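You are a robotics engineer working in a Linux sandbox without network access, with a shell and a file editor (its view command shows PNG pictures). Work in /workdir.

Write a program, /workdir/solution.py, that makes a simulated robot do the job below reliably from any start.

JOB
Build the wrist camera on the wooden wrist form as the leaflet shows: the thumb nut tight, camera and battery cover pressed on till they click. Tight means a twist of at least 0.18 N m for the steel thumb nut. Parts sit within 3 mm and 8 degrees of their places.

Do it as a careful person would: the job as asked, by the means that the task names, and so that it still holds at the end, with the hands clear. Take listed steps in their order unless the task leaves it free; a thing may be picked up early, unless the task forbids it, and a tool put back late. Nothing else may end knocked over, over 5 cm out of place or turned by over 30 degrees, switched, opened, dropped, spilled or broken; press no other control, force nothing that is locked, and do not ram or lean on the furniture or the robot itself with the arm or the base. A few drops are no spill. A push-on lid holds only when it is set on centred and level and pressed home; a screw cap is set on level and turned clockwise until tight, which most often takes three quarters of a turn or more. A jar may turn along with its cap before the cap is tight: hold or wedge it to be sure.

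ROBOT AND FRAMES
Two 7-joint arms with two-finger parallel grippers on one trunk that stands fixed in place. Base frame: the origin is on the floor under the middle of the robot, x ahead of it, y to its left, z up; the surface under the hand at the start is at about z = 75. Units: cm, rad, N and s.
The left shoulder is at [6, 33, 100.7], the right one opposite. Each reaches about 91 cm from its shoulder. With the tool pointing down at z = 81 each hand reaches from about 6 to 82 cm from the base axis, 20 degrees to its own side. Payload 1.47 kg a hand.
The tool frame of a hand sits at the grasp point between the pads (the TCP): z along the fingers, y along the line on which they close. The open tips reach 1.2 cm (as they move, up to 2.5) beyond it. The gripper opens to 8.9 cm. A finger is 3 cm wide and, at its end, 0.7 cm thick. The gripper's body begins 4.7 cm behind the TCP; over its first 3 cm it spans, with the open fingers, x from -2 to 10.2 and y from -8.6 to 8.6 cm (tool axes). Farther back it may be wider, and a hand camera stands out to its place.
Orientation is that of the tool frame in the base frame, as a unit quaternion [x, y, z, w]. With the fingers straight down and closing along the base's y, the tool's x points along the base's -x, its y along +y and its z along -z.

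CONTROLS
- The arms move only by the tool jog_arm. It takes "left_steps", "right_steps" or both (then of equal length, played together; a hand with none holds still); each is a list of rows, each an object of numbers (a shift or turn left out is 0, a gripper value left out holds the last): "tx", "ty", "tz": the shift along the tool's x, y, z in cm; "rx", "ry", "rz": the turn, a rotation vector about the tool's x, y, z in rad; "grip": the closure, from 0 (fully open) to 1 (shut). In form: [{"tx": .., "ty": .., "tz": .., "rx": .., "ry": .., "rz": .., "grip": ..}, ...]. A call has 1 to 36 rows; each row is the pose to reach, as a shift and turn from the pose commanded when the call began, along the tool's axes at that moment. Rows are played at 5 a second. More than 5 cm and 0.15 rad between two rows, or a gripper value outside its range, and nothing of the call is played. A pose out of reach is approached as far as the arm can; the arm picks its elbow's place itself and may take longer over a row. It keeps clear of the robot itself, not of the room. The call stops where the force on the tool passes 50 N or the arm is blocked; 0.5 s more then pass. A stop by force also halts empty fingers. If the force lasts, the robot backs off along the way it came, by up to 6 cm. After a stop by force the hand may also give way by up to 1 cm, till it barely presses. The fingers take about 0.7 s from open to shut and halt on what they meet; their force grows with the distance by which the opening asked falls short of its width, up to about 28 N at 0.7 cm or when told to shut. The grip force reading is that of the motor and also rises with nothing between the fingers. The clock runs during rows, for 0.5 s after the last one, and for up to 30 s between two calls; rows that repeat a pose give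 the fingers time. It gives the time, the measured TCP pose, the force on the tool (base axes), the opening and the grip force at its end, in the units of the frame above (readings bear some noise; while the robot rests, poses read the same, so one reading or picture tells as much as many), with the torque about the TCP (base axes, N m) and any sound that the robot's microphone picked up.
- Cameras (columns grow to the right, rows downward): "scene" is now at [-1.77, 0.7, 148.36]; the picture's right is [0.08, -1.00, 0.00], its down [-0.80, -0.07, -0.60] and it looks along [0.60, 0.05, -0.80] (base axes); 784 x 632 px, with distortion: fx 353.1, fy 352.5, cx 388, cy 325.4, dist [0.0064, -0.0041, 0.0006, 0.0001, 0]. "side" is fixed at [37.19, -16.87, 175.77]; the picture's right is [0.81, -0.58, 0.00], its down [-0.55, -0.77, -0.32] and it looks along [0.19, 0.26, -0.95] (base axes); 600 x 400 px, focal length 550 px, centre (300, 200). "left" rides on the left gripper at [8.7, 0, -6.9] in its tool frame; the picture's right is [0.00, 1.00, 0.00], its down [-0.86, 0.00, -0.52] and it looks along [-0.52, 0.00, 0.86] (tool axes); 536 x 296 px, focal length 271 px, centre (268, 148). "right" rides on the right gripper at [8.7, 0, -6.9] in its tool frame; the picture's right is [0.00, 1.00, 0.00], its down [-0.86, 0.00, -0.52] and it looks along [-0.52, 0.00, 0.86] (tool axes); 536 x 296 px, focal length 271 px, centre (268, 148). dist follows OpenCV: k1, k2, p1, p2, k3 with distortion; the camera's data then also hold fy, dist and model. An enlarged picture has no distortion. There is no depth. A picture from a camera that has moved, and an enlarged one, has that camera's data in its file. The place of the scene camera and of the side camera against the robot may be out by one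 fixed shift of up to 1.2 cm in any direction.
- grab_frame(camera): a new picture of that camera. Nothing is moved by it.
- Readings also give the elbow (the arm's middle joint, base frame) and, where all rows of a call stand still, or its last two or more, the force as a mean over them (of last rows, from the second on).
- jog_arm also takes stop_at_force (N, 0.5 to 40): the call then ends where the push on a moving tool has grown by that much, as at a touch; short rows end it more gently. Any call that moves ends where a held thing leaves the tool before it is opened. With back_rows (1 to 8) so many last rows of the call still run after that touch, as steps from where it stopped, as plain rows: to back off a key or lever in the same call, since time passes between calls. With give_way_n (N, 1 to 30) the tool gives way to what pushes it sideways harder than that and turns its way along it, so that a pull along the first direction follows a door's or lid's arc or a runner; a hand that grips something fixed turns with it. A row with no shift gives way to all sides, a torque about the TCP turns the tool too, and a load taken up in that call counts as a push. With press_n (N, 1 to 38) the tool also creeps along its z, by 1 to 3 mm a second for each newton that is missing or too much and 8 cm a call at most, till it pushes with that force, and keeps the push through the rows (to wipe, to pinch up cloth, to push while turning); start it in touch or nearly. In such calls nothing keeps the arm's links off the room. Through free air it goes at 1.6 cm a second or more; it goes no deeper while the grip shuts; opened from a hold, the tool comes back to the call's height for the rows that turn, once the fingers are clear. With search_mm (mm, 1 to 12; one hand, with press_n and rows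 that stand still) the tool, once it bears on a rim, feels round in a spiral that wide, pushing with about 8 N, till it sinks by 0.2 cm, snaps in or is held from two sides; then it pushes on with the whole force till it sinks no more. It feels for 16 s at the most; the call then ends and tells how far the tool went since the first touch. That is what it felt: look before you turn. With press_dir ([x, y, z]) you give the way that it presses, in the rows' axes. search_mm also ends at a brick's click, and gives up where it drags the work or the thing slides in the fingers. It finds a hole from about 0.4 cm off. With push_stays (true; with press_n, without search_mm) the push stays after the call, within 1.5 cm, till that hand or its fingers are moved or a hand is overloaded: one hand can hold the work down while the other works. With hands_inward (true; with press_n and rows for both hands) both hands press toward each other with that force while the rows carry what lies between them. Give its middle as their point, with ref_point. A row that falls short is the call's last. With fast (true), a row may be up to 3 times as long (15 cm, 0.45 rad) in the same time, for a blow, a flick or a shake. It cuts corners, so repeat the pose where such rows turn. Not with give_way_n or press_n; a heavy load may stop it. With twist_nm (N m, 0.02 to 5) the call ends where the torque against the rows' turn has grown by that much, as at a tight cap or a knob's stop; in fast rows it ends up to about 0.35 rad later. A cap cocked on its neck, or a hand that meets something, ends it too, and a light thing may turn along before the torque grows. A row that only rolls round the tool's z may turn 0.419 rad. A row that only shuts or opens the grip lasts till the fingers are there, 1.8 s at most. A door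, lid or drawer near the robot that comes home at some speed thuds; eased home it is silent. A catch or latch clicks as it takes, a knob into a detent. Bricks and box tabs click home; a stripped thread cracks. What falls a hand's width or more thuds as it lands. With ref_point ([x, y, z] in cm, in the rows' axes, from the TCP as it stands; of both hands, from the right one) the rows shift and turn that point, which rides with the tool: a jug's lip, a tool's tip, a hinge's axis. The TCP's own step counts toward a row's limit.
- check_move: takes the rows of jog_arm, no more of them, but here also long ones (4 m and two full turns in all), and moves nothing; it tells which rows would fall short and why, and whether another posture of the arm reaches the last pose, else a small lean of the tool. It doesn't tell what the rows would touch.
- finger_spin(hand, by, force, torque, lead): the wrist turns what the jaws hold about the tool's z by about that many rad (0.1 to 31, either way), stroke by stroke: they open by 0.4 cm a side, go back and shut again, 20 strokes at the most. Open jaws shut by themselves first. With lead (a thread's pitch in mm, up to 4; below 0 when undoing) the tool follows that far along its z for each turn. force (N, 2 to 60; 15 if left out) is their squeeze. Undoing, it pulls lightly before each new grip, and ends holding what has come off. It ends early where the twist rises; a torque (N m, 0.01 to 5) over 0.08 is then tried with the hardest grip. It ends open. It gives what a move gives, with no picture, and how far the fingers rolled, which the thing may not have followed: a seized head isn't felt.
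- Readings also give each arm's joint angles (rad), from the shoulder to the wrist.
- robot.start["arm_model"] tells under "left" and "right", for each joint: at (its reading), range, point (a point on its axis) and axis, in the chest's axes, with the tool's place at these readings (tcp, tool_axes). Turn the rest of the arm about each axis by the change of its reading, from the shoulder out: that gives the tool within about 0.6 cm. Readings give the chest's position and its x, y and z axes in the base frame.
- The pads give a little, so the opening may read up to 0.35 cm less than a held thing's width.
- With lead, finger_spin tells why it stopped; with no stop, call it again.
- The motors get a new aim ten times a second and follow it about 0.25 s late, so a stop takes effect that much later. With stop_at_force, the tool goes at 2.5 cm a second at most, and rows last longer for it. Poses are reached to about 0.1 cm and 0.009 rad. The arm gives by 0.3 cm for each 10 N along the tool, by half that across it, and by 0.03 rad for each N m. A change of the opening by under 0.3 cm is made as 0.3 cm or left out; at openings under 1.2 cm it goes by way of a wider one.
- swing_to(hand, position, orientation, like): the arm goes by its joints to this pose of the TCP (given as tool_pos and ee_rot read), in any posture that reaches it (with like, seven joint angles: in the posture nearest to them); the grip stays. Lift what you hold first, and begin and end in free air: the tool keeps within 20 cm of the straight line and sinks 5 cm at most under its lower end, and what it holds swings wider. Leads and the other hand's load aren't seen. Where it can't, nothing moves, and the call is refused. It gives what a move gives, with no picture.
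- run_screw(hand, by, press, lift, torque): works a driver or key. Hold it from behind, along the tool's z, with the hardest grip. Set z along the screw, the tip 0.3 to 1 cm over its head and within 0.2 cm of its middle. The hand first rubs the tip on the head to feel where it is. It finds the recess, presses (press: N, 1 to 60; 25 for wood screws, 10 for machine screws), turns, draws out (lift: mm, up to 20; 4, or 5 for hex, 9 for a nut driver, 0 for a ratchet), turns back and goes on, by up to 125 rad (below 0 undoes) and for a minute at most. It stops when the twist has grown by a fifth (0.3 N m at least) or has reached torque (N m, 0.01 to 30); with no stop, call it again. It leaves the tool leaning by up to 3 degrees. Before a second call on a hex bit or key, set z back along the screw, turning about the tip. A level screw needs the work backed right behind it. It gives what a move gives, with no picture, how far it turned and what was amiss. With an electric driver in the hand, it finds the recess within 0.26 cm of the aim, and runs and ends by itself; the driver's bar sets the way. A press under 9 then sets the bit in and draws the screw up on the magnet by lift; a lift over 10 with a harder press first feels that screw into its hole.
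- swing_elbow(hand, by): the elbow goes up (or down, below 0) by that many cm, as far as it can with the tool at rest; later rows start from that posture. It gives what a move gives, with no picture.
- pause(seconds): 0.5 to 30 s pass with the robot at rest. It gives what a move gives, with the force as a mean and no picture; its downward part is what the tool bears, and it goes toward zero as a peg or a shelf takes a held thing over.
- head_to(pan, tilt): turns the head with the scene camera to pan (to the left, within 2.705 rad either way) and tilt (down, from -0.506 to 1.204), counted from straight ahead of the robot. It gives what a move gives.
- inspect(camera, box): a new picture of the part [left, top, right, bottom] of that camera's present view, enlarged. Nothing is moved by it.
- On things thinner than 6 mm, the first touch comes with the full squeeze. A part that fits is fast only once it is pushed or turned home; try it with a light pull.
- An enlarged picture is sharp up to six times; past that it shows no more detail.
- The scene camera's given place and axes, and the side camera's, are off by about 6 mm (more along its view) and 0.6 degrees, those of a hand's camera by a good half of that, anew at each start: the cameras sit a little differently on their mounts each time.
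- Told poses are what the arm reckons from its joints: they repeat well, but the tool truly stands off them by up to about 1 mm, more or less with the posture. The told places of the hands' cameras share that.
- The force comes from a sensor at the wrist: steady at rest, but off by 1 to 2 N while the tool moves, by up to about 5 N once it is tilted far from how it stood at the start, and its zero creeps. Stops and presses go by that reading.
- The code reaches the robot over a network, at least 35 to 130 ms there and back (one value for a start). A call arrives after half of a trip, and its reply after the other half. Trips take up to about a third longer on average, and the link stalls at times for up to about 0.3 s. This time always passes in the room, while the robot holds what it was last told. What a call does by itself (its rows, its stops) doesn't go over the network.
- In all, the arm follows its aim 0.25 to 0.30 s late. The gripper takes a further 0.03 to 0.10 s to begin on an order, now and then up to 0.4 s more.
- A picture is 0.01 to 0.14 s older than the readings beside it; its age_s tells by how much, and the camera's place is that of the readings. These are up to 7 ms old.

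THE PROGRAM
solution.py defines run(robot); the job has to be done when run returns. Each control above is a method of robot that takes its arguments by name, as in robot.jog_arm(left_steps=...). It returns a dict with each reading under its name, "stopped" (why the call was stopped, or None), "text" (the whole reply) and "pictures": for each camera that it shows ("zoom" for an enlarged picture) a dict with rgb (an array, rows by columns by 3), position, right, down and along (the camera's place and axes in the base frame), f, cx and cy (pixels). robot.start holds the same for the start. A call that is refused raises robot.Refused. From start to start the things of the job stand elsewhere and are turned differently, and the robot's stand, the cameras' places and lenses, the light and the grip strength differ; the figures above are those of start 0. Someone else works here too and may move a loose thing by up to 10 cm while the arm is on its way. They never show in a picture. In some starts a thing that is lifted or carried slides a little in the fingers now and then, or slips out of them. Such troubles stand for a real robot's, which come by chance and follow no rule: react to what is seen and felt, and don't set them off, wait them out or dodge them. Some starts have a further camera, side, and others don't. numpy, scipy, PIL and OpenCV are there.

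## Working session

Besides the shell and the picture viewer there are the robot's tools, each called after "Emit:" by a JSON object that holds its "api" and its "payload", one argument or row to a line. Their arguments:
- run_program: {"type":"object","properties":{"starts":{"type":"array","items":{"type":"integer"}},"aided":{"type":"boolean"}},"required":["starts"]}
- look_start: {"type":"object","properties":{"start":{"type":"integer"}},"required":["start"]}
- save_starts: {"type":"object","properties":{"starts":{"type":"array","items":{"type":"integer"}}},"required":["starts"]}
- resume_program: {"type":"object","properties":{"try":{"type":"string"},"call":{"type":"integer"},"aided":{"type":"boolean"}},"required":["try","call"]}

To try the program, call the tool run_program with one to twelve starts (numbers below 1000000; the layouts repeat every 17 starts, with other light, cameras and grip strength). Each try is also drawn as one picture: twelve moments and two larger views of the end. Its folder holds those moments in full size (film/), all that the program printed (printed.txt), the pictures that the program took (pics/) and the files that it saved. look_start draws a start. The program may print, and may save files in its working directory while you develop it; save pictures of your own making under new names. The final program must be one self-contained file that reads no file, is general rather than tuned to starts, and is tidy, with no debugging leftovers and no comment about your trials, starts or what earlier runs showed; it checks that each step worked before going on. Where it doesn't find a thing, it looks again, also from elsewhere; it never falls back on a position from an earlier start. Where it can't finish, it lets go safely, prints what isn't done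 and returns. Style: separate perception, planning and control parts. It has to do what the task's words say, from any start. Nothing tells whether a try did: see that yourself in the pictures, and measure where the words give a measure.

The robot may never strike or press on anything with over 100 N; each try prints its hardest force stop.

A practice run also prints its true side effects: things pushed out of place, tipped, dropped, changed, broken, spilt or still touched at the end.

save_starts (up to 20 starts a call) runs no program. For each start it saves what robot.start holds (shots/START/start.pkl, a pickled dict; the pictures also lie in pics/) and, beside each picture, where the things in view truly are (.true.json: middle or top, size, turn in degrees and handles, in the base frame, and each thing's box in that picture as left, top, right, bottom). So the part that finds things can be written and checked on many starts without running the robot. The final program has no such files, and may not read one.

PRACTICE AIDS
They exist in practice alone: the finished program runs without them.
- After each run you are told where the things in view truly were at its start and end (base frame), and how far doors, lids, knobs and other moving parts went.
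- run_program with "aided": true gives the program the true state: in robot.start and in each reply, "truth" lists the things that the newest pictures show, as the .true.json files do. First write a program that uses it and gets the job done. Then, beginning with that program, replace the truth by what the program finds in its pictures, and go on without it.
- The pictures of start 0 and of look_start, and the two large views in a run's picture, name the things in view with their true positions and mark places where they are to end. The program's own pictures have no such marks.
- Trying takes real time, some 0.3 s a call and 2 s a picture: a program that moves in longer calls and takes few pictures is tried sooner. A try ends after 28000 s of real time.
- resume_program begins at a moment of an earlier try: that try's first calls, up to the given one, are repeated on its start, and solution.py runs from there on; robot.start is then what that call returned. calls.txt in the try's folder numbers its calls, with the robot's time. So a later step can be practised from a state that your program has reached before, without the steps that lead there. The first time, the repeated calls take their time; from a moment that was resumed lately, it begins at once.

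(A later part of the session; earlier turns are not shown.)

View /workdir/pics/m1.png

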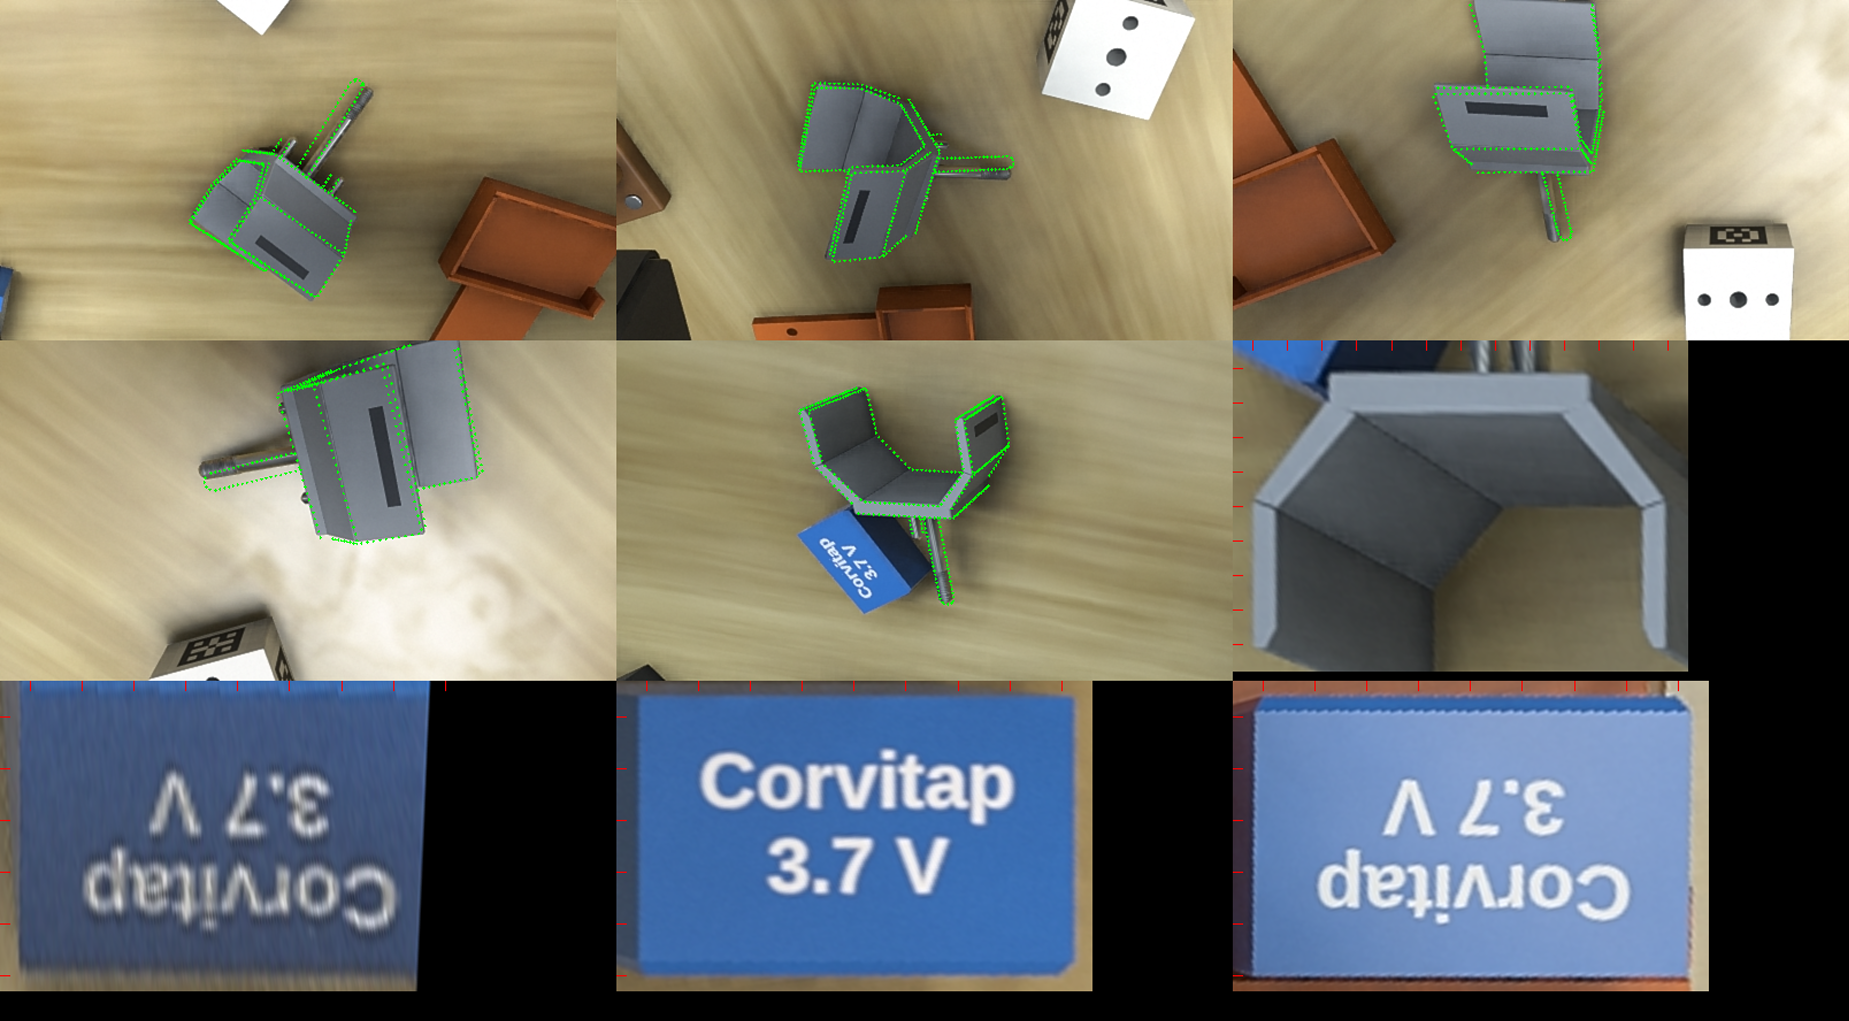

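```bash
cd /workdir/dev; wc -l src/*.py; cat src/10_geometry.py src/20_models.py
```

```text
  103 src/10_geometry.py
  367 src/20_models.py
  438 src/30_perception.py
  308 src/40_planning.py
  136 src/50_control.py
  355 src/60_job.py
 1707 total
"""Build the wrist camera on the wooden wrist form.

Parts of this file: geometry, shapes of the things, perception, planning, control, the job.
Lengths are in cm and angles in rad; a pose is a 4x4 matrix in the base frame unless named otherwise.
"""
from dataclasses import dataclass, replace
from functools import cached_property, lru_cache
from itertools import islice, product

import cv2
import numpy as np
from scipy.optimize import least_squares
from scipy.spatial import ConvexHull
from scipy.spatial.transform import Rotation

# ======================================================================================
# Geometry
# ======================================================================================

TABLE = 75.0
HANDS = ("left", "right")
UP = np.array([0.0, 0.0, 1.0])


def frame(rotation=None, position=(0, 0, 0)):
    pose = np.eye(4)
    if rotation is not None:
        pose[:3, :3] = rotation
    pose[:3, 3] = position
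    return pose


def shift(x=0.0, y=0.0, z=0.0):
    return frame(None, (x, y, z))


def twist(vector):
    """The pose with this shift and rotation vector."""
    return frame(Rotation.from_rotvec(vector[3:]).as_matrix(), vector[:3])


def untwist(pose):
    return np.r_[pose[:3, 3], Rotation.from_matrix(pose[:3, :3]).as_rotvec()]


def upright(x, y, z, yaw):
    return twist([x, y, z, 0, 0, yaw])


def downward(x, y, z, yaw):
    """A tool pose with the fingers straight down; at yaw 0 its camera looks away from the robot."""
    return upright(x, y, z, yaw) @ frame(np.diag([-1.0, 1.0, -1.0]))


def inverse(pose):
    return frame(pose[:3, :3].T, -pose[:3, :3].T @ pose[:3, 3])


def carry(pose, points):
    return np.asarray(points, float) @ pose[:3, :3].T + pose[:3, 3]


def turned_about(pose, point, rotation_vector):
    """The pose, turned about an axis of the base frame through the point."""
    return shift(*point) @ twist(np.r_[0, 0, 0, rotation_vector]) @ shift(*-np.asarray(point)) @ pose


def turned_down(direction):
    """The least turn that brings a direction straight down."""
    axis = np.cross(direction, -UP)
    axis = unit(axis) if np.linalg.norm(axis) > 1e-6 else np.array([0.0, 1.0, 0.0])
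    return twist(np.r_[0, 0, 0, axis * np.arccos(np.clip(-unit(np.array(direction, float))[2], -1, 1))])


def lattice(*ranges):
    return np.stack(np.meshgrid(*ranges, indexing="ij"), -1).reshape(-1, len(ranges))


def heading(pose):
    return np.arctan2(pose[1, 0], pose[0, 0])


def tool_heading(pose):
    return np.arctan2(-pose[0, 1], pose[1, 1])


def tilt(pose):
    return np.arccos(np.clip(pose[2, 2], -1, 1))


def wrap(angle, period=2 * np.pi):
    return (angle + period / 2) % period - period / 2


def unit(vectors):
    return vectors / np.maximum(np.linalg.norm(vectors, axis=-1, keepdims=True), 1e-12)


def nearest_rotation(matrix):
    u, _, vt = np.linalg.svd(matrix)
    return u @ vt


# ======================================================================================
# Shapes of the things. Each has its origin under its middle (the bracket: under its middle
# hole; the form: under the middle of the wrist), with z up.
# ======================================================================================

def circle(centre, radius, count, axis=2):
    angles = np.arange(count) * 2 * np.pi / count
    points = np.insert(radius * np.c_[np.cos(angles), np.sin(angles)], axis, 0.0, axis=1)
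    return points + centre


class Shape:
    """Convex solids, which hide things and get in the way, and the edges that show in a picture."""

    def __init__(self):
        self.solids = []
        self.lines = []

    def solid(self, corners):
        self.solids.append(np.array(corners, float))

    def block(self, xs, ys, zs):
        self.solid(list(product(xs, ys, zs)))

    def line(self, start, end, weight=1.0, radius=0.0):
        """An edge; with a radius, one flank of a round rod along this line."""
        self.lines.append(np.r_[start, end, radius, weight])

    def path(self, points, weight=1.0):
        for start, end in zip(points, points[1:]):
            self.line(start, end, weight)

    def loop(self, points, weight=1.0):
        self.path([*points, points[0]], weight)

    def rectangle(self, xs, ys, z, weight=1.0):
        self.loop([(xs[i], ys[j], z) for i, j in ((0, 0), (1, 0), (1, 1), (0, 1))], weight)

    def box_edges(self, xs, ys, zs, weight=1.0):
        self.rectangle(xs, ys, zs[1], weight)
        self.rectangle(xs, ys, zs[0], weight / 2)
        for x, y in product(xs, ys):
            self.line((x, y, zs[0]), (x, y, zs[1]), weight)

    def box(self, xs, ys, zs, weight=1.0):
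        self.block(xs, ys, zs)
        self.box_edges(xs, ys, zs, weight)

    def ring(self, centre, radius, count=16, axis=2, weight=1.0):
        self.loop(circle(centre, radius / np.cos(np.pi / count), count, axis), weight)

    def rod(self, start, end, radius, axis=2, weight=1.0):
        self.solid(np.r_[circle(start, radius * 0.97, 12, axis), circle(end, radius * 0.97, 12, axis)])
        self.line(start, end, weight, radius)
        self.line(start, end, weight, -radius)

    def finish(self, spacing=0.2):
        """Spread sample points along the edges and find the faces of the solids."""
        self.faces = [np.unique(ConvexHull(s).equations.round(6), axis=0) for s in self.solids]
        self.corners = np.concatenate(self.solids)
        low, high = self.corners.min(0), self.corners.max(0)
        self.middle, self.size = (low + high) / 2, high - low
        self.radius = np.linalg.norm(self.corners - self.middle, axis=1).max()
        lines = np.array(self.lines).reshape(-1, 8)
        runs = lines[:, 3:6] - lines[:, :3]
        counts = np.maximum(1, np.round(np.linalg.norm(runs, axis=1) / spacing)).astype(int)
        which = np.repeat(np.arange(len(lines)), counts)
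        along = np.concatenate([np.zeros(0)] + [(np.arange(n) + 0.5) / n for n in counts])
        self.points = lines[which, :3] + runs[which] * along[:, None]
        self.tangents = unit(runs[which])
        self.flanks, self.weights = lines[which, 6], lines[which, 7]
        return self

    def include(self, other, pose):
        self.solids += [carry(pose, solid) for solid in other.solids]
        self.lines += [np.r_[carry(pose, line[:3]), carry(pose, line[3:6]), line[6:]] for line in other.lines]

    def gap(self, points):
        """How far each point is outside the shape (a lower bound; below 0 inside)."""
        return np.min([(points @ f[:, :3].T + f[:, 3]).max(1) for f in self.faces], axis=0)

    def hides(self, points, eye, margin=-0.02):
        """Which points the shape, grown by the margin, hides from the eye."""
        hidden = np.zeros(len(points), bool)
        for faces in self.faces:
            height = points @ faces[:, :3].T + faces[:, 3] - margin
            rate = (eye - points) @ faces[:, :3].T
            crossing = -height / np.where(np.abs(rate) < 1e-9, 1e-9, rate)
            enter = np.where(rate < -1e-9, crossing, 0).max(1).clip(0)
            leave = np.where(rate < -1e-9, 1, crossing).min(1).clip(None, 1)
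            hidden |= enter < leave
        return hidden


def both(half):
    return -half, half


def form_shape():
    shape = Shape()
    shape.box(both(6.0), (-11.0, 5.0), (0, 0.97))
    for x, y in product(both(5.0), (-10.0, 4.0)):
        shape.ring((x, y, 1.12), 0.34, 12, weight=2.0)
    shape.box(both(2.79), (-8.58, -5.83), (0.97, 6.07))
    wrist = [(-2.58, 0.97), (-2.58, 4.1), (-1.42, 5.48), (1.42, 5.48), (2.58, 4.1), (2.58, 0.97)]
    shape.solid([(x, y, z) for x in both(5.5) for y, z in wrist])
    for x in both(5.5):
        shape.path([(x, y, z) for y, z in wrist[1:5]])
    for y, z in wrist[1:5]:
        shape.line((-5.5, y, z), (5.5, y, z), 0.5)
    rib = [(-2.88, 0.97), (-2.88, 4.2), (-1.55, 5.78), (1.55, 5.78), (2.88, 4.2), (2.88, 0.97)]
    for side in (-1, 1):
        shape.solid([(side * x, y, z) for x in (2.35, 2.86) for y, z in rib])
        for x in (2.35, 2.86):
            shape.path([(side * x, y, z) for y, z in rib[1:5]], 0.5)
    return shape.finish(0.3)


def cuff_shape():
    shape = Shape()
    ends = both(2.19)
    shape.block(both(1.89), ends, (3.45, 3.9))
    shape.rectangle(both(1.89), ends, 3.9)
    for side in (-1, 1):
        shape.block((side * 2.66, side * 3.0), ends, (0, 2.06))
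        slope = ((3.0, 2.06), (1.85, 3.55), (1.5, 3.4), (2.66, 1.95))
        shape.solid([(side * x, y, z) for y in ends for x, z in slope])
        shape.line((side * 3.0, ends[0], 2.06), (side * 3.0, ends[1], 2.06))
        for x in (2.66, 3.0):
            shape.line((side * x, ends[0], 0), (side * x, ends[1], 0), 0.5)
        for y in ends:
            shape.path([(side * 3.0, y, 0), (side * 3.0, y, 2.06), (side * 1.88, y, 3.55)])
            shape.path([(side * x, y, z) for x, z in ((2.66, 0), (2.66, 1.95), (1.5, 3.4), (0, 3.4))], 0.3)
        shape.rod((0, side * 1.4, 3.9), (0, side * 1.4, 5.0), 0.2)
    shape.rod((0, 0, 3.9), (0, 0, 8.7), 0.285)
    shape.ring((0, 0, 8.8), 0.23, 8)
    return shape.finish()


def holes(shape, z):
    shape.ring((0, 0, z), 0.37, weight=1.5)
    for y in both(1.4):
        shape.ring((0, y, z), 0.277, 12, weight=1.5)


def bracket_shape():
    shape = Shape()
    tip, near, far, tongue, half, floor, top, wall = -2.0, 4.85, 9.54, 2.1, 3.84, 0.5, 1.7, 0.2
    notch = near + 1.15, far - 1.15
    shape.block((tip, near), both(tongue), (0, floor))
    shape.block((near, far), both(half), (0, floor))
    shape.block((near, near + wall), both(half), (0, top))
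    shape.block((far - wall, far), both(half), (0, top))
    shape.block((near, far), (half - wall, half), (0, top))
    shape.block((near, notch[0]), (-half, wall - half), (0, top))
    shape.block((notch[1], far), (-half, wall - half), (0, top))
    outline = [(near, -tongue), (tip, -tongue), (tip, tongue), (near, tongue),
               (near, half), (far, half), (far, -half), (near, -half)]
    shape.path([(x, y, floor) for x, y in outline[:4]])
    shape.loop([(x, y, 0) for x, y in outline], 0.5)
    holes(shape, floor)
    holes(shape, 0)
    for inset, z, weight in ((0, top, 1.0), (wall, top, 0.7), (wall, floor, 0.5)):
        x0, x1, y = near + inset, far - inset, half - inset
        shape.path([(notch[0], -y, z), (x0, -y, z), (x0, y, z), (x1, y, z), (x1, -y, z), (notch[1], -y, z)], weight)
    for x, y in product((near, far), both(half)):
        shape.line((x, y, 0), (x, y, top))
    for x in notch:
        shape.path([(x, -half, floor), (x, -half, top), (x, wall - half, top), (x, wall - half, floor)])
    shape.line((notch[0], -half, floor), (notch[1], -half, floor))
    return shape.finish()


def upright_square(half, low, high):
    return (-half, low), (half, low), (half, high), (-half, high)


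def marker_shape():
    shape = Shape()
    shape.box(both(2.2), both(2.2), (0, 3.2))
    holes(shape, 3.2)
    holes(shape, 0)
    tag = upright_square(1.167, 0.433, 2.767)
    for side in both(2.205):
        shape.loop([(side, u, z) for u, z in tag])
        shape.loop([(u, side, z) for u, z in tag])
    return shape.finish()


def nut_shape():
    shape = Shape()
    shape.solid(np.r_[circle((0, 0, 0.5), 1.27, 16), circle((0, 0, 0.64), 1.38, 16),
                      circle((0, 0, 1.36), 1.38, 16), circle((0, 0, 1.5), 1.27, 16)])
    shape.solid(np.r_[circle((0, 0, 0), 0.98, 16), circle((0, 0, 0.5), 0.98, 16)])
    for z in (0, 1.5):
        shape.ring((0, 0, z), 0.33, 16, weight=2.0)
    shape.ring((0, 0, 1.5), 1.293, 40)
    shape.ring((0, 0, 0.5), 1.293, 40)
    shape.ring((0, 0, 0), 1.0, 32)
    return shape.finish()


def body_shape():
    shape = Shape()
    xs, ys, well_x, well_y, rim_x, rim_y = both(2.0), both(3.49), 1.44, 2.24, 1.65, 2.45
    shape.block(xs, ys, (0, 1.6))
    shape.box_edges(xs, ys, (0, 3.2))
    for side in (-1, 1):
        shape.block((side * well_x, side * 2.0), ys, (0, 3.2))
        shape.block(xs, (side * well_y, side * 3.49), (0, 3.2))
        shape.block((side * well_x, side * rim_x), both(rim_y), (0, 3.5))
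        shape.block(both(rim_x), (side * well_y, side * rim_y), (0, 3.5))
        shape.loop([(side * 2.005, y, z) for y, z in upright_square(0.852, 1.2, 2.81)])
        shape.rectangle((side * 0.285, side * 0.715), both(0.315), 1.62)
    shape.rectangle(both(well_x), both(well_y), 3.5)
    shape.rectangle(both(rim_x), both(rim_y), 3.5, 0.5)
    shape.rod((0, -3.49, 1.5), (0, -4.16, 1.5), 0.95, axis=1)
    shape.ring((0, -4.16, 1.5), 0.95, 20, axis=1)
    return shape.finish()


def battery_shape():
    shape = Shape()
    shape.box(both(1.3), both(2.1), (0, 2.7))
    return shape.finish()


def cover_shape():
    shape = Shape()
    xs, ys = both(1.99), both(2.79)
    shape.block(xs, ys, (1.25, 1.56))
    shape.box_edges(xs, ys, (0, 1.56))
    for side in (-1, 1):
        shape.block((side * 1.7, side * 1.99), ys, (0, 1.25))
        shape.block(xs, (side * 2.5, side * 2.79), (0, 1.25))
    shape.box_edges(both(1.7), both(2.5), (0, 1.25), 0.7)
    for half in (1.497, 1.169):
        shape.rectangle(both(half), both(half), 1.61, 1.5)
    return shape.finish()


OPENING = 8.88
PAD_HALF_WIDTH = 1.5
CAMERA_MOUNT = frame(nearest_rotation(np.array([[0, -0.8551, -0.5184], [1, 0, 0], [0, -0.5184, 0.8551]])),
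                     (8.65, 0, -6.87))


def tip_depth(opening):
    """How far the finger tips reach beyond the TCP; they swing on parallel links."""
    return np.sqrt(5.5 ** 2 - (opening / 2 - 0.9) ** 2) - 2.98


def finger_solids(opening):
    tip, inner, solids = tip_depth(opening), opening / 2, []
    pad = [(inner, tip), (inner + 0.72, tip), (inner + 1.3, tip - 1.2), (inner + 1.3, tip - 4.2), (inner, tip - 4.2)]
    elbow = min(inner + 5.0, 8.7), -3.3 - 0.36 * opening
    knuckle = [(inner, tip - 4.2), (inner + 1.3, tip - 3.8), (inner + 2.2, tip - 4.4), elbow, (elbow[0], -9), (0, -9)]
    for side, outline in product((-1, 1), (pad, knuckle)):
        solids.append([(x, side * y, z) for x in both(PAD_HALF_WIDTH) for y, z in outline])
    return solids


@lru_cache(maxsize=None)
def fingers_shape(opening):
    shape = Shape()
    for corners in finger_solids(opening):
        shape.solid(corners)
    return shape.finish()


@lru_cache(maxsize=None)
def hand_points(opening):
    """Points all over the lower side of the gripper and its camera, in the tool frame."""
    points = []
    for corners in np.array(finger_solids(opening)[0::2]), np.array(finger_solids(opening)[1::2]):
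        for outline in corners[:, :corners.shape[1] // 2]:
            edge = np.concatenate([np.linspace(a, b, 5) for a, b in zip(outline, outline[1:])])
            points += [edge + (x, 0, 0) for x in np.linspace(0, 2 * PAD_HALF_WIDTH, 6)]
    slabs = ((both(2.1), both(5.4), -4.7), (both(4.0), both(5.6), -7.7), ((4, 10.3), both(1.8), -5.8),
             (both(5.0), both(6.0), -14.0))
    for xs, ys, z in slabs:
        points.append(list(product(np.linspace(*xs, 8), np.linspace(*ys, 13), [z])))
    return np.concatenate(points)


@dataclass(frozen=True)
class Grip:
    """Where the pads take a part: their middle (x, y), the height of the tips, the width held, the room
    left on each side on the way in, and the tool's headings against the part (at 0 it closes along y)."""
    x: float
    y: float
    tips: float
    width: float
    room: float
    headings: tuple
    for_fitting: bool = True

    @property
    def opening(self):
        return min(OPENING, self.width + 2 * self.room)


@dataclass(frozen=True)
class Tint:
    """A colour against that of the table, as ranges of log(red/green), log(blue/green) and log(green)."""
    red: tuple
    blue: tuple
    light: tuple


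@dataclass(frozen=True, eq=False)
class Thing:
    """`period` is the turn after which it looks the same; `spot` is a level patch of it (x, y, z, radius)
    that shows its tint. A part's `seat` is its pose on its `base`, `entry` how far above the seat it first meets
    what it goes onto, and `rest` how far above the seat it stays until it is screwed or pressed home."""
    name: str
    shape: Shape
    period: float
    tint: Tint
    spot: tuple
    grips: tuple = ()
    base: "Thing" = None
    seat: np.ndarray = None
    entry: float = 0.0
    rest: float = 0.0

    def like(self, pose, model):
        """Of the poses in which it looks as in this one, the one turned most nearly like the model."""
        turn = heading(inverse(pose) @ model)
        return pose @ upright(0, 0, 0, turn - wrap(turn, self.period) if self.period else turn)


def greyish(darkest, lightest):
    return Tint((-0.26, -0.03), (0.19, 0.55), (darkest, lightest))


WOOD = Tint((-0.07, 0.09), (-0.16, 0.17), (-1.0, 0.7))
PAPER = greyish(-0.35, 1.0)
ALONG_Y, ALONG_X = (0, np.pi), both(np.pi / 2)
ANY_WAY = tuple(np.arange(12) * np.pi / 6)
FULL_TURN = 2 * np.pi

FORM = Thing("wrist form", form_shape(), FULL_TURN, Tint((0.1, 0.45), (-0.35, 0.25), (-2.2, 0.2)), (0, -3, 2.5, 5.5))
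CUFF = Thing("wrist cuff", cuff_shape(), np.pi, greyish(-1.3, 0.45), (0, 0, 3.5, 2.0),
             (Grip(0, 0, 5.35, 0.57, 1.3, ANY_WAY),),
             FORM, upright(0, 0, 2.17, np.pi / 2), 3.6)
BRACKET = Thing("camera bracket", bracket_shape(), FULL_TURN, Tint((0.33, 0.9), (-0.7, 0.1), (-1.6, 0.4)),
                (4.9, 0, 0.6, 3.2),
                (Grip(7.195, 0, 0.65, 4.69, 0.6, ALONG_X), Grip(7.195, 3.74, 0.65, 0.2, 0.8, ALONG_Y, False)),
                CUFF, upright(0, 0, 4.0, np.pi), 4.8)
MARKER = Thing("marker block", marker_shape(), np.pi, greyish(-0.6, 1.0), (0, 0, 3.2, 2.0),
               (Grip(0, 0, 1.2, 4.4, 0.6, ALONG_X + ALONG_Y),),
               CUFF, shift(z=4.5), 4.3)
NUT = Thing("thumb nut", nut_shape(), 0.0, greyish(-1.0, 1.0), (0, 0, 1.5, 1.1),
            (Grip(0, 0, 0.3, 2.76, 0.6, ANY_WAY),),
            CUFF, shift(z=7.7), 1.1, 0.62)
BODY = Thing("camera body", body_shape(), FULL_TURN, greyish(-3.0, -0.35), (0, 0, 2.5, 2.0),
             (Grip(0, 0, 1.6, 4.0, 0.6, ALONG_X), Grip(0, -0.335, 0.8, 7.65, 0.6, ALONG_Y, False)),
             BRACKET, shift(7.195, 0, 0.5), 1.2, 0.12)
BATTERY = Thing("battery", battery_shape(), np.pi, Tint((-1.2, -0.3), (0.5, 1.3), (-1.6, 0.5)), (0, 0, 2.4, 1.2),
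                (Grip(0, 0, 2.0, 2.6, 0.6, ALONG_X), Grip(0, 0, 2.0, 4.2, 0.6, ALONG_Y)),
                BODY, shift(z=1.6), 1.9)
COVER = Thing("battery cover", cover_shape(), np.pi, greyish(-3.0, 1.0), (0, 0, 1.5, 2.0),
              (Grip(0, 0, 0.4, 4.0, 0.6, ALONG_X), Grip(0, 0, 0.4, 5.6, 0.6, ALONG_Y)),
              BODY, shift(z=3.2), 1.1, 0.2)
PARTS = (CUFF, BRACKET, MARKER, NUT, BODY, BATTERY, COVER)
THREAD_LEAD = 0.1 / FULL_TURN
```

```bash
cd /workdir/dev; cat src/30_perception.py
```

```text
# ======================================================================================
# Perception: pictures in, poses out. Nothing here moves the robot.
# ======================================================================================

def told_camera(picture):
    axes = np.c_[picture["right"], picture["down"], picture["along"]]
    return frame(nearest_rotation(axes), picture["position"])


class Camera:
    """What has been learnt about a hand's camera: how it sits on its mount and how it shows the table."""

    def __init__(self):
        self.correction = np.eye(4)
        self.calibrated = False
        self.table_colour = None

    def learn_table(self, view):
        colours = view.colours[:view.height * 3 // 5].reshape(-1, 3)
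        self.table_colour = np.median(colours[(colours[:, 1] < -0.12) & (colours[:, 0] < 0.3)], axis=0)


class View:
    """One picture of a hand's camera, with the pose of the tool and the opening of the fingers."""

    def __init__(self, picture, camera, opening):
        self.rgb, self.camera = picture["rgb"], camera
        self.height, self.width = self.rgb.shape[:2]
        self.focal = picture["f"]
        self.centre = np.array([picture["cx"], picture["cy"]]) - 0.5
        self.told = told_camera(picture)
        self.tool = self.told @ inverse(CAMERA_MOUNT)
        self.blockers = [(fingers_shape(round(opening, 1)), self.tool)]

    @property
    def pose(self):
        return self.told @ self.camera.correction

    def project(self, points):
        local = carry(inverse(self.pose), points)
        return self.centre + self.focal * local[..., :2] / local[..., 2:].clip(1e-3)

    def scale(self, point):
        """Pixels per cm at the point."""
        return self.focal / max(1.0, carry(inverse(self.pose), point)[2])

    def shows(self, points, others=()):
        """Which points are in the picture and not behind the fingers or the other (shape, pose) pairs."""
        pixels = self.project(points)
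        shown = ((pixels > 3) & (pixels < (self.width - 4, self.height - 4))).all(1)
        eye = self.pose[:3, 3]
        for group, margin in ((self.blockers, 0.12), (others, -0.02)):
            for shape, pose in group:
                back = inverse(pose)
                local, local_eye = carry(back, points), carry(back, eye)
                near = np.linalg.norm(np.cross(unit(local_eye - local), shape.middle - local), axis=1) < shape.radius + 0.2
                near &= shown
                shown[near] = ~shape.hides(local[near], local_eye, margin)
        return shown

    @cached_property
    def logs(self):
        """The picture on a log scale, so that dark edges count too: lightly and more strongly smoothed."""
        logs = np.log(self.rgb.astype(np.float32) + 25)
        return [cv2.GaussianBlur(logs, (0, 0), blur) for blur in (0.7, 1.4)]

    @cached_property
    def colours(self):
        red, green, blue = cv2.split(np.log(cv2.GaussianBlur(self.rgb.astype(np.float32), (0, 0), 0.9) + 8))
        return np.dstack([red - green, blue - green, green])

    def tinted(self, tint):
        low, high = np.array([tint.red, tint.blue, tint.light]).T + self.camera.table_colour
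        return ((self.colours > low) & (self.colours < high)).all(2)

    @cached_property
    def ridges(self):
        """Thin edges: their strength from 0 to 1 and the direction across them, in eighths of a half turn."""
        across = cv2.Sobel(self.logs[0], cv2.CV_32F, 1, 0) / 8
        down = cv2.Sobel(self.logs[0], cv2.CV_32F, 0, 1) / 8
        xx, yy, xy = (across * across).sum(2), (down * down).sum(2), (across * down).sum(2)
        angle = 0.5 * np.arctan2(2 * xy, xx - yy)
        power = xx + yy
        columns, rows = np.meshgrid(np.arange(self.width, dtype=np.float32), np.arange(self.height, dtype=np.float32))
        for side in (-1, 1):
            beside = cv2.remap(xx + yy, columns + side * np.cos(angle), rows + side * np.sin(angle), cv2.INTER_LINEAR)
            power = np.where(power >= beside, power, 0)
        return power / (power + 0.06 ** 2), angle * 8 / np.pi

    def edge_maps(self, slack):
        """For each of eight directions, how near a pixel is to an edge that runs that way."""
        strength, direction = self.ridges
        maps = []
        for index in range(8):
            edges = ((strength > 0.4) & (np.abs(wrap(direction - index, 8)) < 0.95)).astype(np.uint8)
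            distance = cv2.distanceTransform(1 - edges, cv2.DIST_L2, 3)
            maps.append(np.exp(-0.5 * (distance.clip(0, 10 * slack) / slack) ** 2))
        return np.array(maps)


def visible_edges(view, shape, pose, others=()):
    """The shape's edge points that the view shows: places, pixels, directions in the picture and weights."""
    points, tangents = carry(pose, shape.points), shape.tangents @ pose[:3, :3].T
    points = points + shape.flanks[:, None] * unit(np.cross(tangents, points - view.pose[:3, 3]))
    shown = view.shows(points, [(shape, pose), *others])
    points, tangents, weights = points[shown], tangents[shown], shape.weights[shown]
    pixels = view.project(points)
    runs = (view.project(points + 0.01 * tangents) - pixels) / 0.01
    lengths = np.linalg.norm(runs, axis=1) / view.scale(carry(pose, shape.middle))
    return points, pixels, unit(runs), weights * lengths.clip(0, 1)


@dataclass
class Matches:
    """Model points, each with the plane through the camera and the picture's edge next to it."""
    points: np.ndarray
    normals: np.ndarray
    misses: np.ndarray
    weights: np.ndarray
    strengths: np.ndarray

    def trust(self, reach):
        return self.weights * self.strengths / (1 + (self.misses / (0.35 * reach)) ** 2) / 0.12 ** 2

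    def slopes(self, origin):
        """How the misses change as the points shift and turn about the origin."""
        return np.c_[self.normals, np.cross(self.points - origin, self.normals)]


def match_edges(view, shape, pose, reach, others=()):
    """Look for the picture's edges within `reach` cm across the shape's edges."""
    points, pixels, along, weights = visible_edges(view, shape, pose, others)
    if not len(points):
        return Matches(points, points, weights, weights, weights)
    across = along[:, ::-1] * (-1, 1)
    scale = view.scale(carry(pose, shape.middle))
    span = max(2.5, reach * scale)
    step = max(0.5, span / 20)
    offsets = np.arange(-int(span / step) - 2, int(span / step) + 3) * step
    spread = np.linspace(-1, 1, 5) * max(1.5, 0.07 * scale)
    grid = (pixels[:, None, None] + offsets[:, None, None] * across[:, None, None]
            + spread[:, None] * along[:, None, None]).astype(np.float32)
    profiles = cv2.remap(view.logs[int(step > 0.9)], grid.reshape(len(points), -1, 2), None, cv2.INTER_LINEAR,
                         borderMode=cv2.BORDER_REPLICATE).reshape(len(points), len(offsets), -1, 3).mean(2)
    slope = np.linalg.norm(profiles[:, 2:] - profiles[:, :-2], axis=2) / (2 * step)
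    before, middle, after = slope[:, :-2], slope[:, 1:-1], slope[:, 2:]
    peaks = np.where((middle >= before) & (middle > after), middle, 0)
    strengths = peaks ** 2 / (peaks ** 2 + 0.04 ** 2)
    offsets = offsets[2:-2]
    column = (strengths * peaks ** 0.25 * np.exp(-2 * (offsets / span) ** 2)).argmax(1)
    best = np.arange(len(points)), column
    curvature = np.minimum(before[best] - 2 * middle[best] + after[best], -1e-9)
    found = offsets[column] + step * np.clip(0.5 * (before[best] - after[best]) / curvature, -0.5, 0.5)
    edge = pixels + found[:, None] * across - view.centre
    normals = unit(np.c_[across, -(across * edge).sum(1) / view.focal]) @ view.pose[:3, :3].T
    misses = ((points - view.pose[:3, 3]) * normals).sum(1)
    return Matches(points, normals, misses, weights, strengths[best])


@dataclass
class Fit:
    """`support` is the share of the shape's visible edges that the pictures bear out; `seen` is their amount."""
    pose: np.ndarray
    support: float
    seen: float


CONVINCING = 0.5
FIXED = 1e-5
ON_TABLE = (2.0, 2.0, 0.01, FIXED, FIXED, 1.0)
ROUGHLY_ON_TABLE = (2.0, 2.0, 0.5, 0.01, 0.01, 1.0)
ANYHOW = (0.5, 0.5, 0.5, 0.1, 0.1, 0.2)
COARSE_TO_FINE = (0.5, 0.35, 0.25, 0.18, 0.12, 0.1, 0.1)
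FINE = (0.2, 0.15, 0.1, 0.1)


def fit_pose(shape, guess, views, others=(), leeway=ON_TABLE, reaches=COARSE_TO_FINE, axes=np.eye(3)):
    """Move the shape till its edges lie on those of the pictures. `leeway` is how far the guess may be
    off in shifts along and turns about the axes."""
    axes = np.kron(np.eye(2), axes)
    pose, moved, prior = guess, np.zeros(6), axes @ np.diag(np.array(leeway) ** -2.0) @ axes.T
    for reach in reaches:
        origin = carry(pose, shape.middle)
        normal, pull = prior.copy(), prior @ moved
        for view in views:
            matches = match_edges(view, shape, pose, reach, others)
            slopes = matches.slopes(origin)
            weighted = slopes.T * matches.trust(reach)
            normal += weighted @ slopes
            pull += weighted @ matches.misses
        step = -np.linalg.solve(normal, pull)
        moved += step
        pose = shift(*step[:3]) @ turned_about(pose, origin, step[3:])
    return Fit(pose, *edge_support(shape, pose, views, others))


def fit_assembly(poses, views, others):
    """Refit the form and the parts on it: first as one piece, then each part in its own level plane."""
    whole, back = Shape(), inverse(poses[FORM])
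    for thing, pose in poses.items():
        whole.include(thing.shape, back @ pose)
    fit = fit_pose(whole.finish(), poses[FORM], views, others, (0.2, 0.2, 0.08, FIXED, FIXED, 0.01), (0.3, *FINE))
    poses = {thing: fit.pose @ back @ pose for thing, pose in poses.items()}
    fits = {FORM: fit}
    for part in list(poses)[1:]:
        around = [(thing.shape, pose) for thing, pose in poses.items() if thing is not part]
        fits[part] = fit_pose(part.shape, poses[part], views, [*around, *others],
                              (0.05, 0.05, FIXED, FIXED, FIXED, 0.02), FINE)
    return fits


def fit_held(shape, guess, view):
    """The pose of a thing between the pads. It may have slid down since the guess. One picture hardly tells a
    slide across from that, so such a slide or a turn is believed only where it fits much better."""
    closing, middle = view.tool[:3, 1], carry(guess, shape.middle)
    axes = nearest_rotation(np.c_[np.cross(closing, -UP), closing, -UP])

    def best(starts, leeway_across):
        poses = [shift(*axes @ (across, 0, down)) @ turned_about(guess, middle, closing * turn)
                 for across, down, turn in starts]
        leeway = (leeway_across, 0.03, 0.3, 0.005, 0.005, 0.02)
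        fits = [fit_pose(shape, pose, [view], (), leeway, (0.3, 0.2, 0.12, 0.1), axes) for pose in poses]
        return max(fits, key=lambda fit: fit.support)

    sunk = best([(0, down, 0) for down in (0, 0.3, 0.6, 0.9, -0.3)], 0.003)
    if sunk.support > 0.75:
        return sunk
    askew = best(product((0, -0.4, 0.4), (0, 0.35, 0.7), (0, -0.08, 0.08, -0.2, 0.2)), 0.3)
    return askew if askew.support > sunk.support + 0.2 else sunk


def edge_support(shape, pose, views, others, tolerance=0.05):
    borne = seen = 0.0
    for view in views:
        slack = max(tolerance, 0.6 / view.scale(pose[:3, 3]))
        matches = match_edges(view, shape, pose, 2 * slack, others)
        borne += np.sum(matches.weights * matches.strengths * np.exp(-0.5 * (matches.misses / slack) ** 2))
        seen += matches.weights.sum()
    return borne / max(seen, 1e-6), seen / shape.weights.sum()


def sweep(thing, view, place, radius, others=(), keep=3):
    """The best few upright poses that put the thing's spot within the radius of the place."""
    spot = np.array(thing.spot[:3])
    step = max(0.25, radius / 7)
    shifts = np.array([(x, y, 0) for x, y in product(np.arange(-radius, radius + 0.01, step), repeat=2)])
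    centre = np.r_[place[:2], TABLE + spot[2]]
    slides = view.project(centre + shifts) - view.project(centre)
    maps = view.edge_maps(max(1.2, 0.8 * step * view.scale(centre)))
    count = max(1, int(thing.period * min(thing.shape.radius, 6.0) / 0.55))
    ranked = []
    for yaw in np.arange(count) * thing.period / count:
        pose = upright(*centre, yaw) @ shift(*-spot)
        _, pixels, along, weights = visible_edges(view, thing.shape, pose, others)
        if weights.sum() < 0.12 * thing.shape.weights.sum():
            continue
        direction = np.round(np.arctan2(along[:, 0], -along[:, 1]) * 8 / np.pi).astype(int) % 8
        at = np.round(pixels + slides[:, None]).astype(int).clip(0, (view.width - 1, view.height - 1))
        scores = maps[direction, at[..., 1], at[..., 0]] @ weights / weights.sum()
        ranked.append((scores.max(), yaw, shift(*shifts[scores.argmax()]) @ pose))
    chosen = []
    for _, yaw, pose in sorted(ranked, key=lambda entry: -entry[0]):
        if len(chosen) < keep and all(abs(wrap(yaw - other, thing.period)) > 0.4 for other, _ in chosen):
            chosen.append((yaw, pose))
    return [pose for _, pose in chosen]


def silhouette(view, shape, pose):
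    mask = np.zeros((view.height, view.width), np.uint8)
    for solid in shape.solids:
        pixels = view.project(carry(pose, solid)).clip(-5000, 5000)
        cv2.fillConvexPoly(mask, cv2.convexHull(np.round(pixels * 8).astype(np.int32)), 1, shift=3)
    return mask


def colour_support(thing, pose, view):
    """How well the thing's outline is filled with its tint and surrounded by something else."""
    mask = silhouette(view, thing.shape, pose)
    free = np.all([silhouette(view, *blocker) == 0 for blocker in view.blockers], axis=0)
    distance = cv2.distanceTransform(1 - mask, cv2.DIST_L2, 3) / view.scale(pose[:3, 3])
    tinted = view.tinted(thing.tint)
    inside, outside = tinted[(mask > 0) & free], tinted[(distance > 0.3) & (distance < 0.9) & free]
    return inside.sum() / max(1, len(inside)) - outside.sum() / max(1, len(outside))


def recognise(thing, place, view, radius, others=()):
    """The best upright fit of the thing near the place, after how convincing it is from 0 to 1.
    Until its camera is calibrated, a view may show the table nearer or farther than it is."""
    depths, leeway = ((0,), ON_TABLE) if view.camera.calibrated else ((0, -0.8, 0.8, -1.6, 1.6), ROUGHLY_ON_TABLE)
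    rated = [(0.0, None)]
    for guess, depth in product(sweep(thing, view, place, radius, others), depths):
        guess = shift(*depth * unit(guess[:3, 3] - view.pose[:3, 3])) @ guess
        fit = fit_pose(thing.shape, guess, [view], others, leeway, (0.6, 0.4, 0.25, 0.15, 0.1))
        colour = colour_support(thing, fit.pose, view)
        rated.append((fit.support * np.clip(colour / 0.5, 0, 1) * min(1.0, fit.seen / 0.3), fit.pose))
    return max(rated, key=lambda entry: entry[0])


MOUNT_LEEWAY = np.array([0.5, 0.5, 0.7, 0.008, 0.008, 0.008])


def reconcile(thing, pose, views):
    """The correction of the camera's seat that makes its views agree on a thing on the table, and that thing's pose."""
    sightings = [(view, *recognise(thing, carry(pose, thing.spot[:3]), view, 2.5)) for view in views]
    sightings = [(view.told, carry(inverse(view.pose) @ seen, thing.shape.corners[::4])) for view, rating, seen in sightings
                 if rating > CONVINCING and abs(wrap(heading(seen) - heading(pose))) < 0.3]

    def misses(values):
        corners = carry(upright(*values[6:8], TABLE, values[8]), thing.shape.corners[::4])
        gaps = [carry(told @ twist(values[:6]), seen) - corners for told, seen in sightings]
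        return np.r_[np.ravel(gaps), 0.3 * values[:6] / MOUNT_LEEWAY]

    values = least_squares(misses, np.r_[np.zeros(6), pose[:2, 3], heading(pose)], loss="soft_l1", f_scale=0.2).x
    return twist(values[:6]), upright(*values[6:8], TABLE, values[8])


def calibrate(camera, thing, pose, views):
    """Find the camera's true seat on its mount together with the pose of a thing seen from all sides."""
    camera.correction, pose = reconcile(thing, pose, views)
    prior = np.diag(np.r_[2.0, 2.0, 0.1, 1e-4, 1e-4, 1.0, MOUNT_LEEWAY] ** -2.0)
    moved = np.r_[np.zeros(6), untwist(camera.correction)]
    for reach in (0.4, 0.3, 0.2, 0.15, 0.12, 0.12, 0.12):
        origin = pose[:3, 3]
        normal, pull = prior.copy(), prior @ moved
        for view in views:
            matches = match_edges(view, thing.shape, pose, reach)
            of_camera = -matches.slopes(view.pose[:3, 3]) @ np.kron(np.eye(2), view.pose[:3, :3])
            slopes = np.c_[matches.slopes(origin), of_camera]
            weighted = slopes.T * matches.trust(reach)
            normal += weighted @ slopes
            pull += weighted @ matches.misses
        step = -np.linalg.solve(normal, pull)
        moved += step
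        pose = shift(*step[:3]) @ turned_about(pose, origin, step[3:6])
        camera.correction = camera.correction @ twist(step[6:])
    return Fit(pose, *edge_support(thing.shape, pose, views, ()))


def lens_evidence(pose, view, others):
    """Above 0 where the view shows something bright on the camera body's dark front, below 0 where that is plain."""
    facing = -unit(carry(inverse(pose), view.pose[:3, 3]) - BODY_FRONT.mean(0))[1]
    points = carry(pose, BODY_FRONT)
    columns, rows = view.project(points[view.shows(points, others)]).round().astype(int).T
    if facing < 0.05 or len(rows) < 0.6 * len(points):
        return 0.0
    dark, bright = np.percentile(view.colours[rows, columns, 2], (25, 95))
    return facing * (bright - dark - 0.58)


def right_way_round(thing, pose, view, others):
    """The pose, turned back to front if the view speaks for that, and whether the view settles it."""
    if thing is not BODY:
        return pose, True
    turned = pose @ upright(0, 0, 0, np.pi)
    evidence = lens_evidence(pose, view, others) - lens_evidence(turned, view, others)
    return turned if evidence < -0.03 else pose, abs(evidence) > 0.03


class TableMap:
    """Wide views laid out on the table as seen from above: where it is bare and where leaflets stand."""
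    CELL = 0.4
    XS, YS = np.arange(20, 100, CELL), np.arange(-50, 50, CELL)
    CELLS = np.stack(np.meshgrid(XS, YS, indexing="ij"), -1)

    def __init__(self):
        self.bare = np.zeros(self.CELLS.shape[:2], np.float32)
        self.paper = np.zeros_like(self.bare)
        self.leaflet_feet = np.full(len(self.YS), 1e3)

    def laid_out(self, view, tint, height):
        """For each cell at this height, whether the view shows it, and whether in the tint."""
        pixels = view.project(np.insert(self.CELLS, 2, TABLE + height, axis=2)).astype(np.float32)
        clear = 1 - cv2.dilate(silhouette(view, *view.blockers[0]), np.ones((21, 21), np.uint8))
        layers = np.dstack([clear, clear * view.tinted(tint)])
        return cv2.split(cv2.remap(layers, pixels, None, cv2.INTER_NEAREST).astype(np.float32))

    def disc(self, radius):
        size = 2 * int(radius / self.CELL) + 1
        return cv2.getStructuringElement(cv2.MORPH_ELLIPSE, (size, size))

    def add(self, view):
        self.bare = np.maximum(self.bare, self.laid_out(view, WOOD, 0)[1])
        self.paper = np.maximum(self.paper, self.laid_out(view, PAPER, 0)[1])
        paper = cv2.morphologyEx(self.paper * (1 - self.bare), cv2.MORPH_CLOSE, self.disc(0.8))
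        paper = cv2.morphologyEx(paper, cv2.MORPH_OPEN, np.ones((3, int(9 / self.CELL)), np.uint8))
        paper[self.XS < 65] = 0
        feet = np.where(paper.any(0), self.XS[paper.argmax(0)], 1e3).astype(np.float32)[None]
        feet = cv2.morphologyEx(feet, cv2.MORPH_OPEN, np.ones((1, int(14 / self.CELL)), np.uint8))
        self.leaflet_feet = cv2.erode(feet, np.ones((1, int(4 / self.CELL)), np.uint8))[0] - 1.0

    def leaflet_gap(self, points):
        """How far the points are in front of the leaflets, which lean back."""
        columns = np.searchsorted(self.YS, points[:, 1]).clip(0, len(self.YS) - 1)
        return self.leaflet_feet[columns] + 0.4 * (points[:, 2] - TABLE) - points[:, 0]

    def within(self, place, radius):
        return np.hypot(self.XS[:, None] - place[0], self.YS - place[1]) < radius

    def is_bare(self, place, radius):
        return self.bare[self.within(place, radius)].mean() > 0.97

    def mark_taken(self, place):
        self.bare[self.within(place, 3.0)] = 0

    def candidates(self, view, things):
        """Places where the view shows a patch of a thing's tint and size, each with the things it may be."""
        places = []
        for thing in things:
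            height, radius = thing.spot[2:]
            inner, outer = self.disc(radius).astype(np.float32), self.disc(radius * 1.5 + 2).astype(np.float32)
            shown, tinted = self.laid_out(view, thing.tint, height)
            tinted[self.XS[:, None] > self.leaflet_feet + 1.0 + height] = 0
            score = cv2.filter2D(tinted, -1, inner / inner.sum()) - 0.7 * cv2.filter2D(tinted, -1, outer / outer.sum())
            score[cv2.filter2D(shown, -1, inner / inner.sum()) < 0.8] = 0
            for _ in range(12):
                if score.max() < 0.3:
                    break
                place = peak = self.CELLS[np.unravel_index(score.argmax(), score.shape)]
                for _ in range(4):
                    place = self.CELLS[(tinted > 0) & self.within(place, 1.7 * radius)].mean(0)
                score[self.within(peak, radius + 1.5) | self.within(place, 1.7 * radius + 1.5)] = 0
                group = next((group for group in places if np.linalg.norm(group[0][1] - place) < 2.5), None)
                if group is None:
                    places.append(group := [])
                group.append((thing, place))
        return places


def assign(sightings, least):
    """From (rating, thing, pose) sightings the best pose of each thing, no two in one place."""
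    found, places = {}, []
    for rating, thing, pose in sorted(sightings, key=lambda entry: -entry[0]):
        if rating > least and thing not in found:
            place = carry(pose, thing.shape.middle)
            if all(np.linalg.norm((place - other)[:2]) > 3 for other in places):
                found[thing] = pose
                places.append(place)
    return found
```

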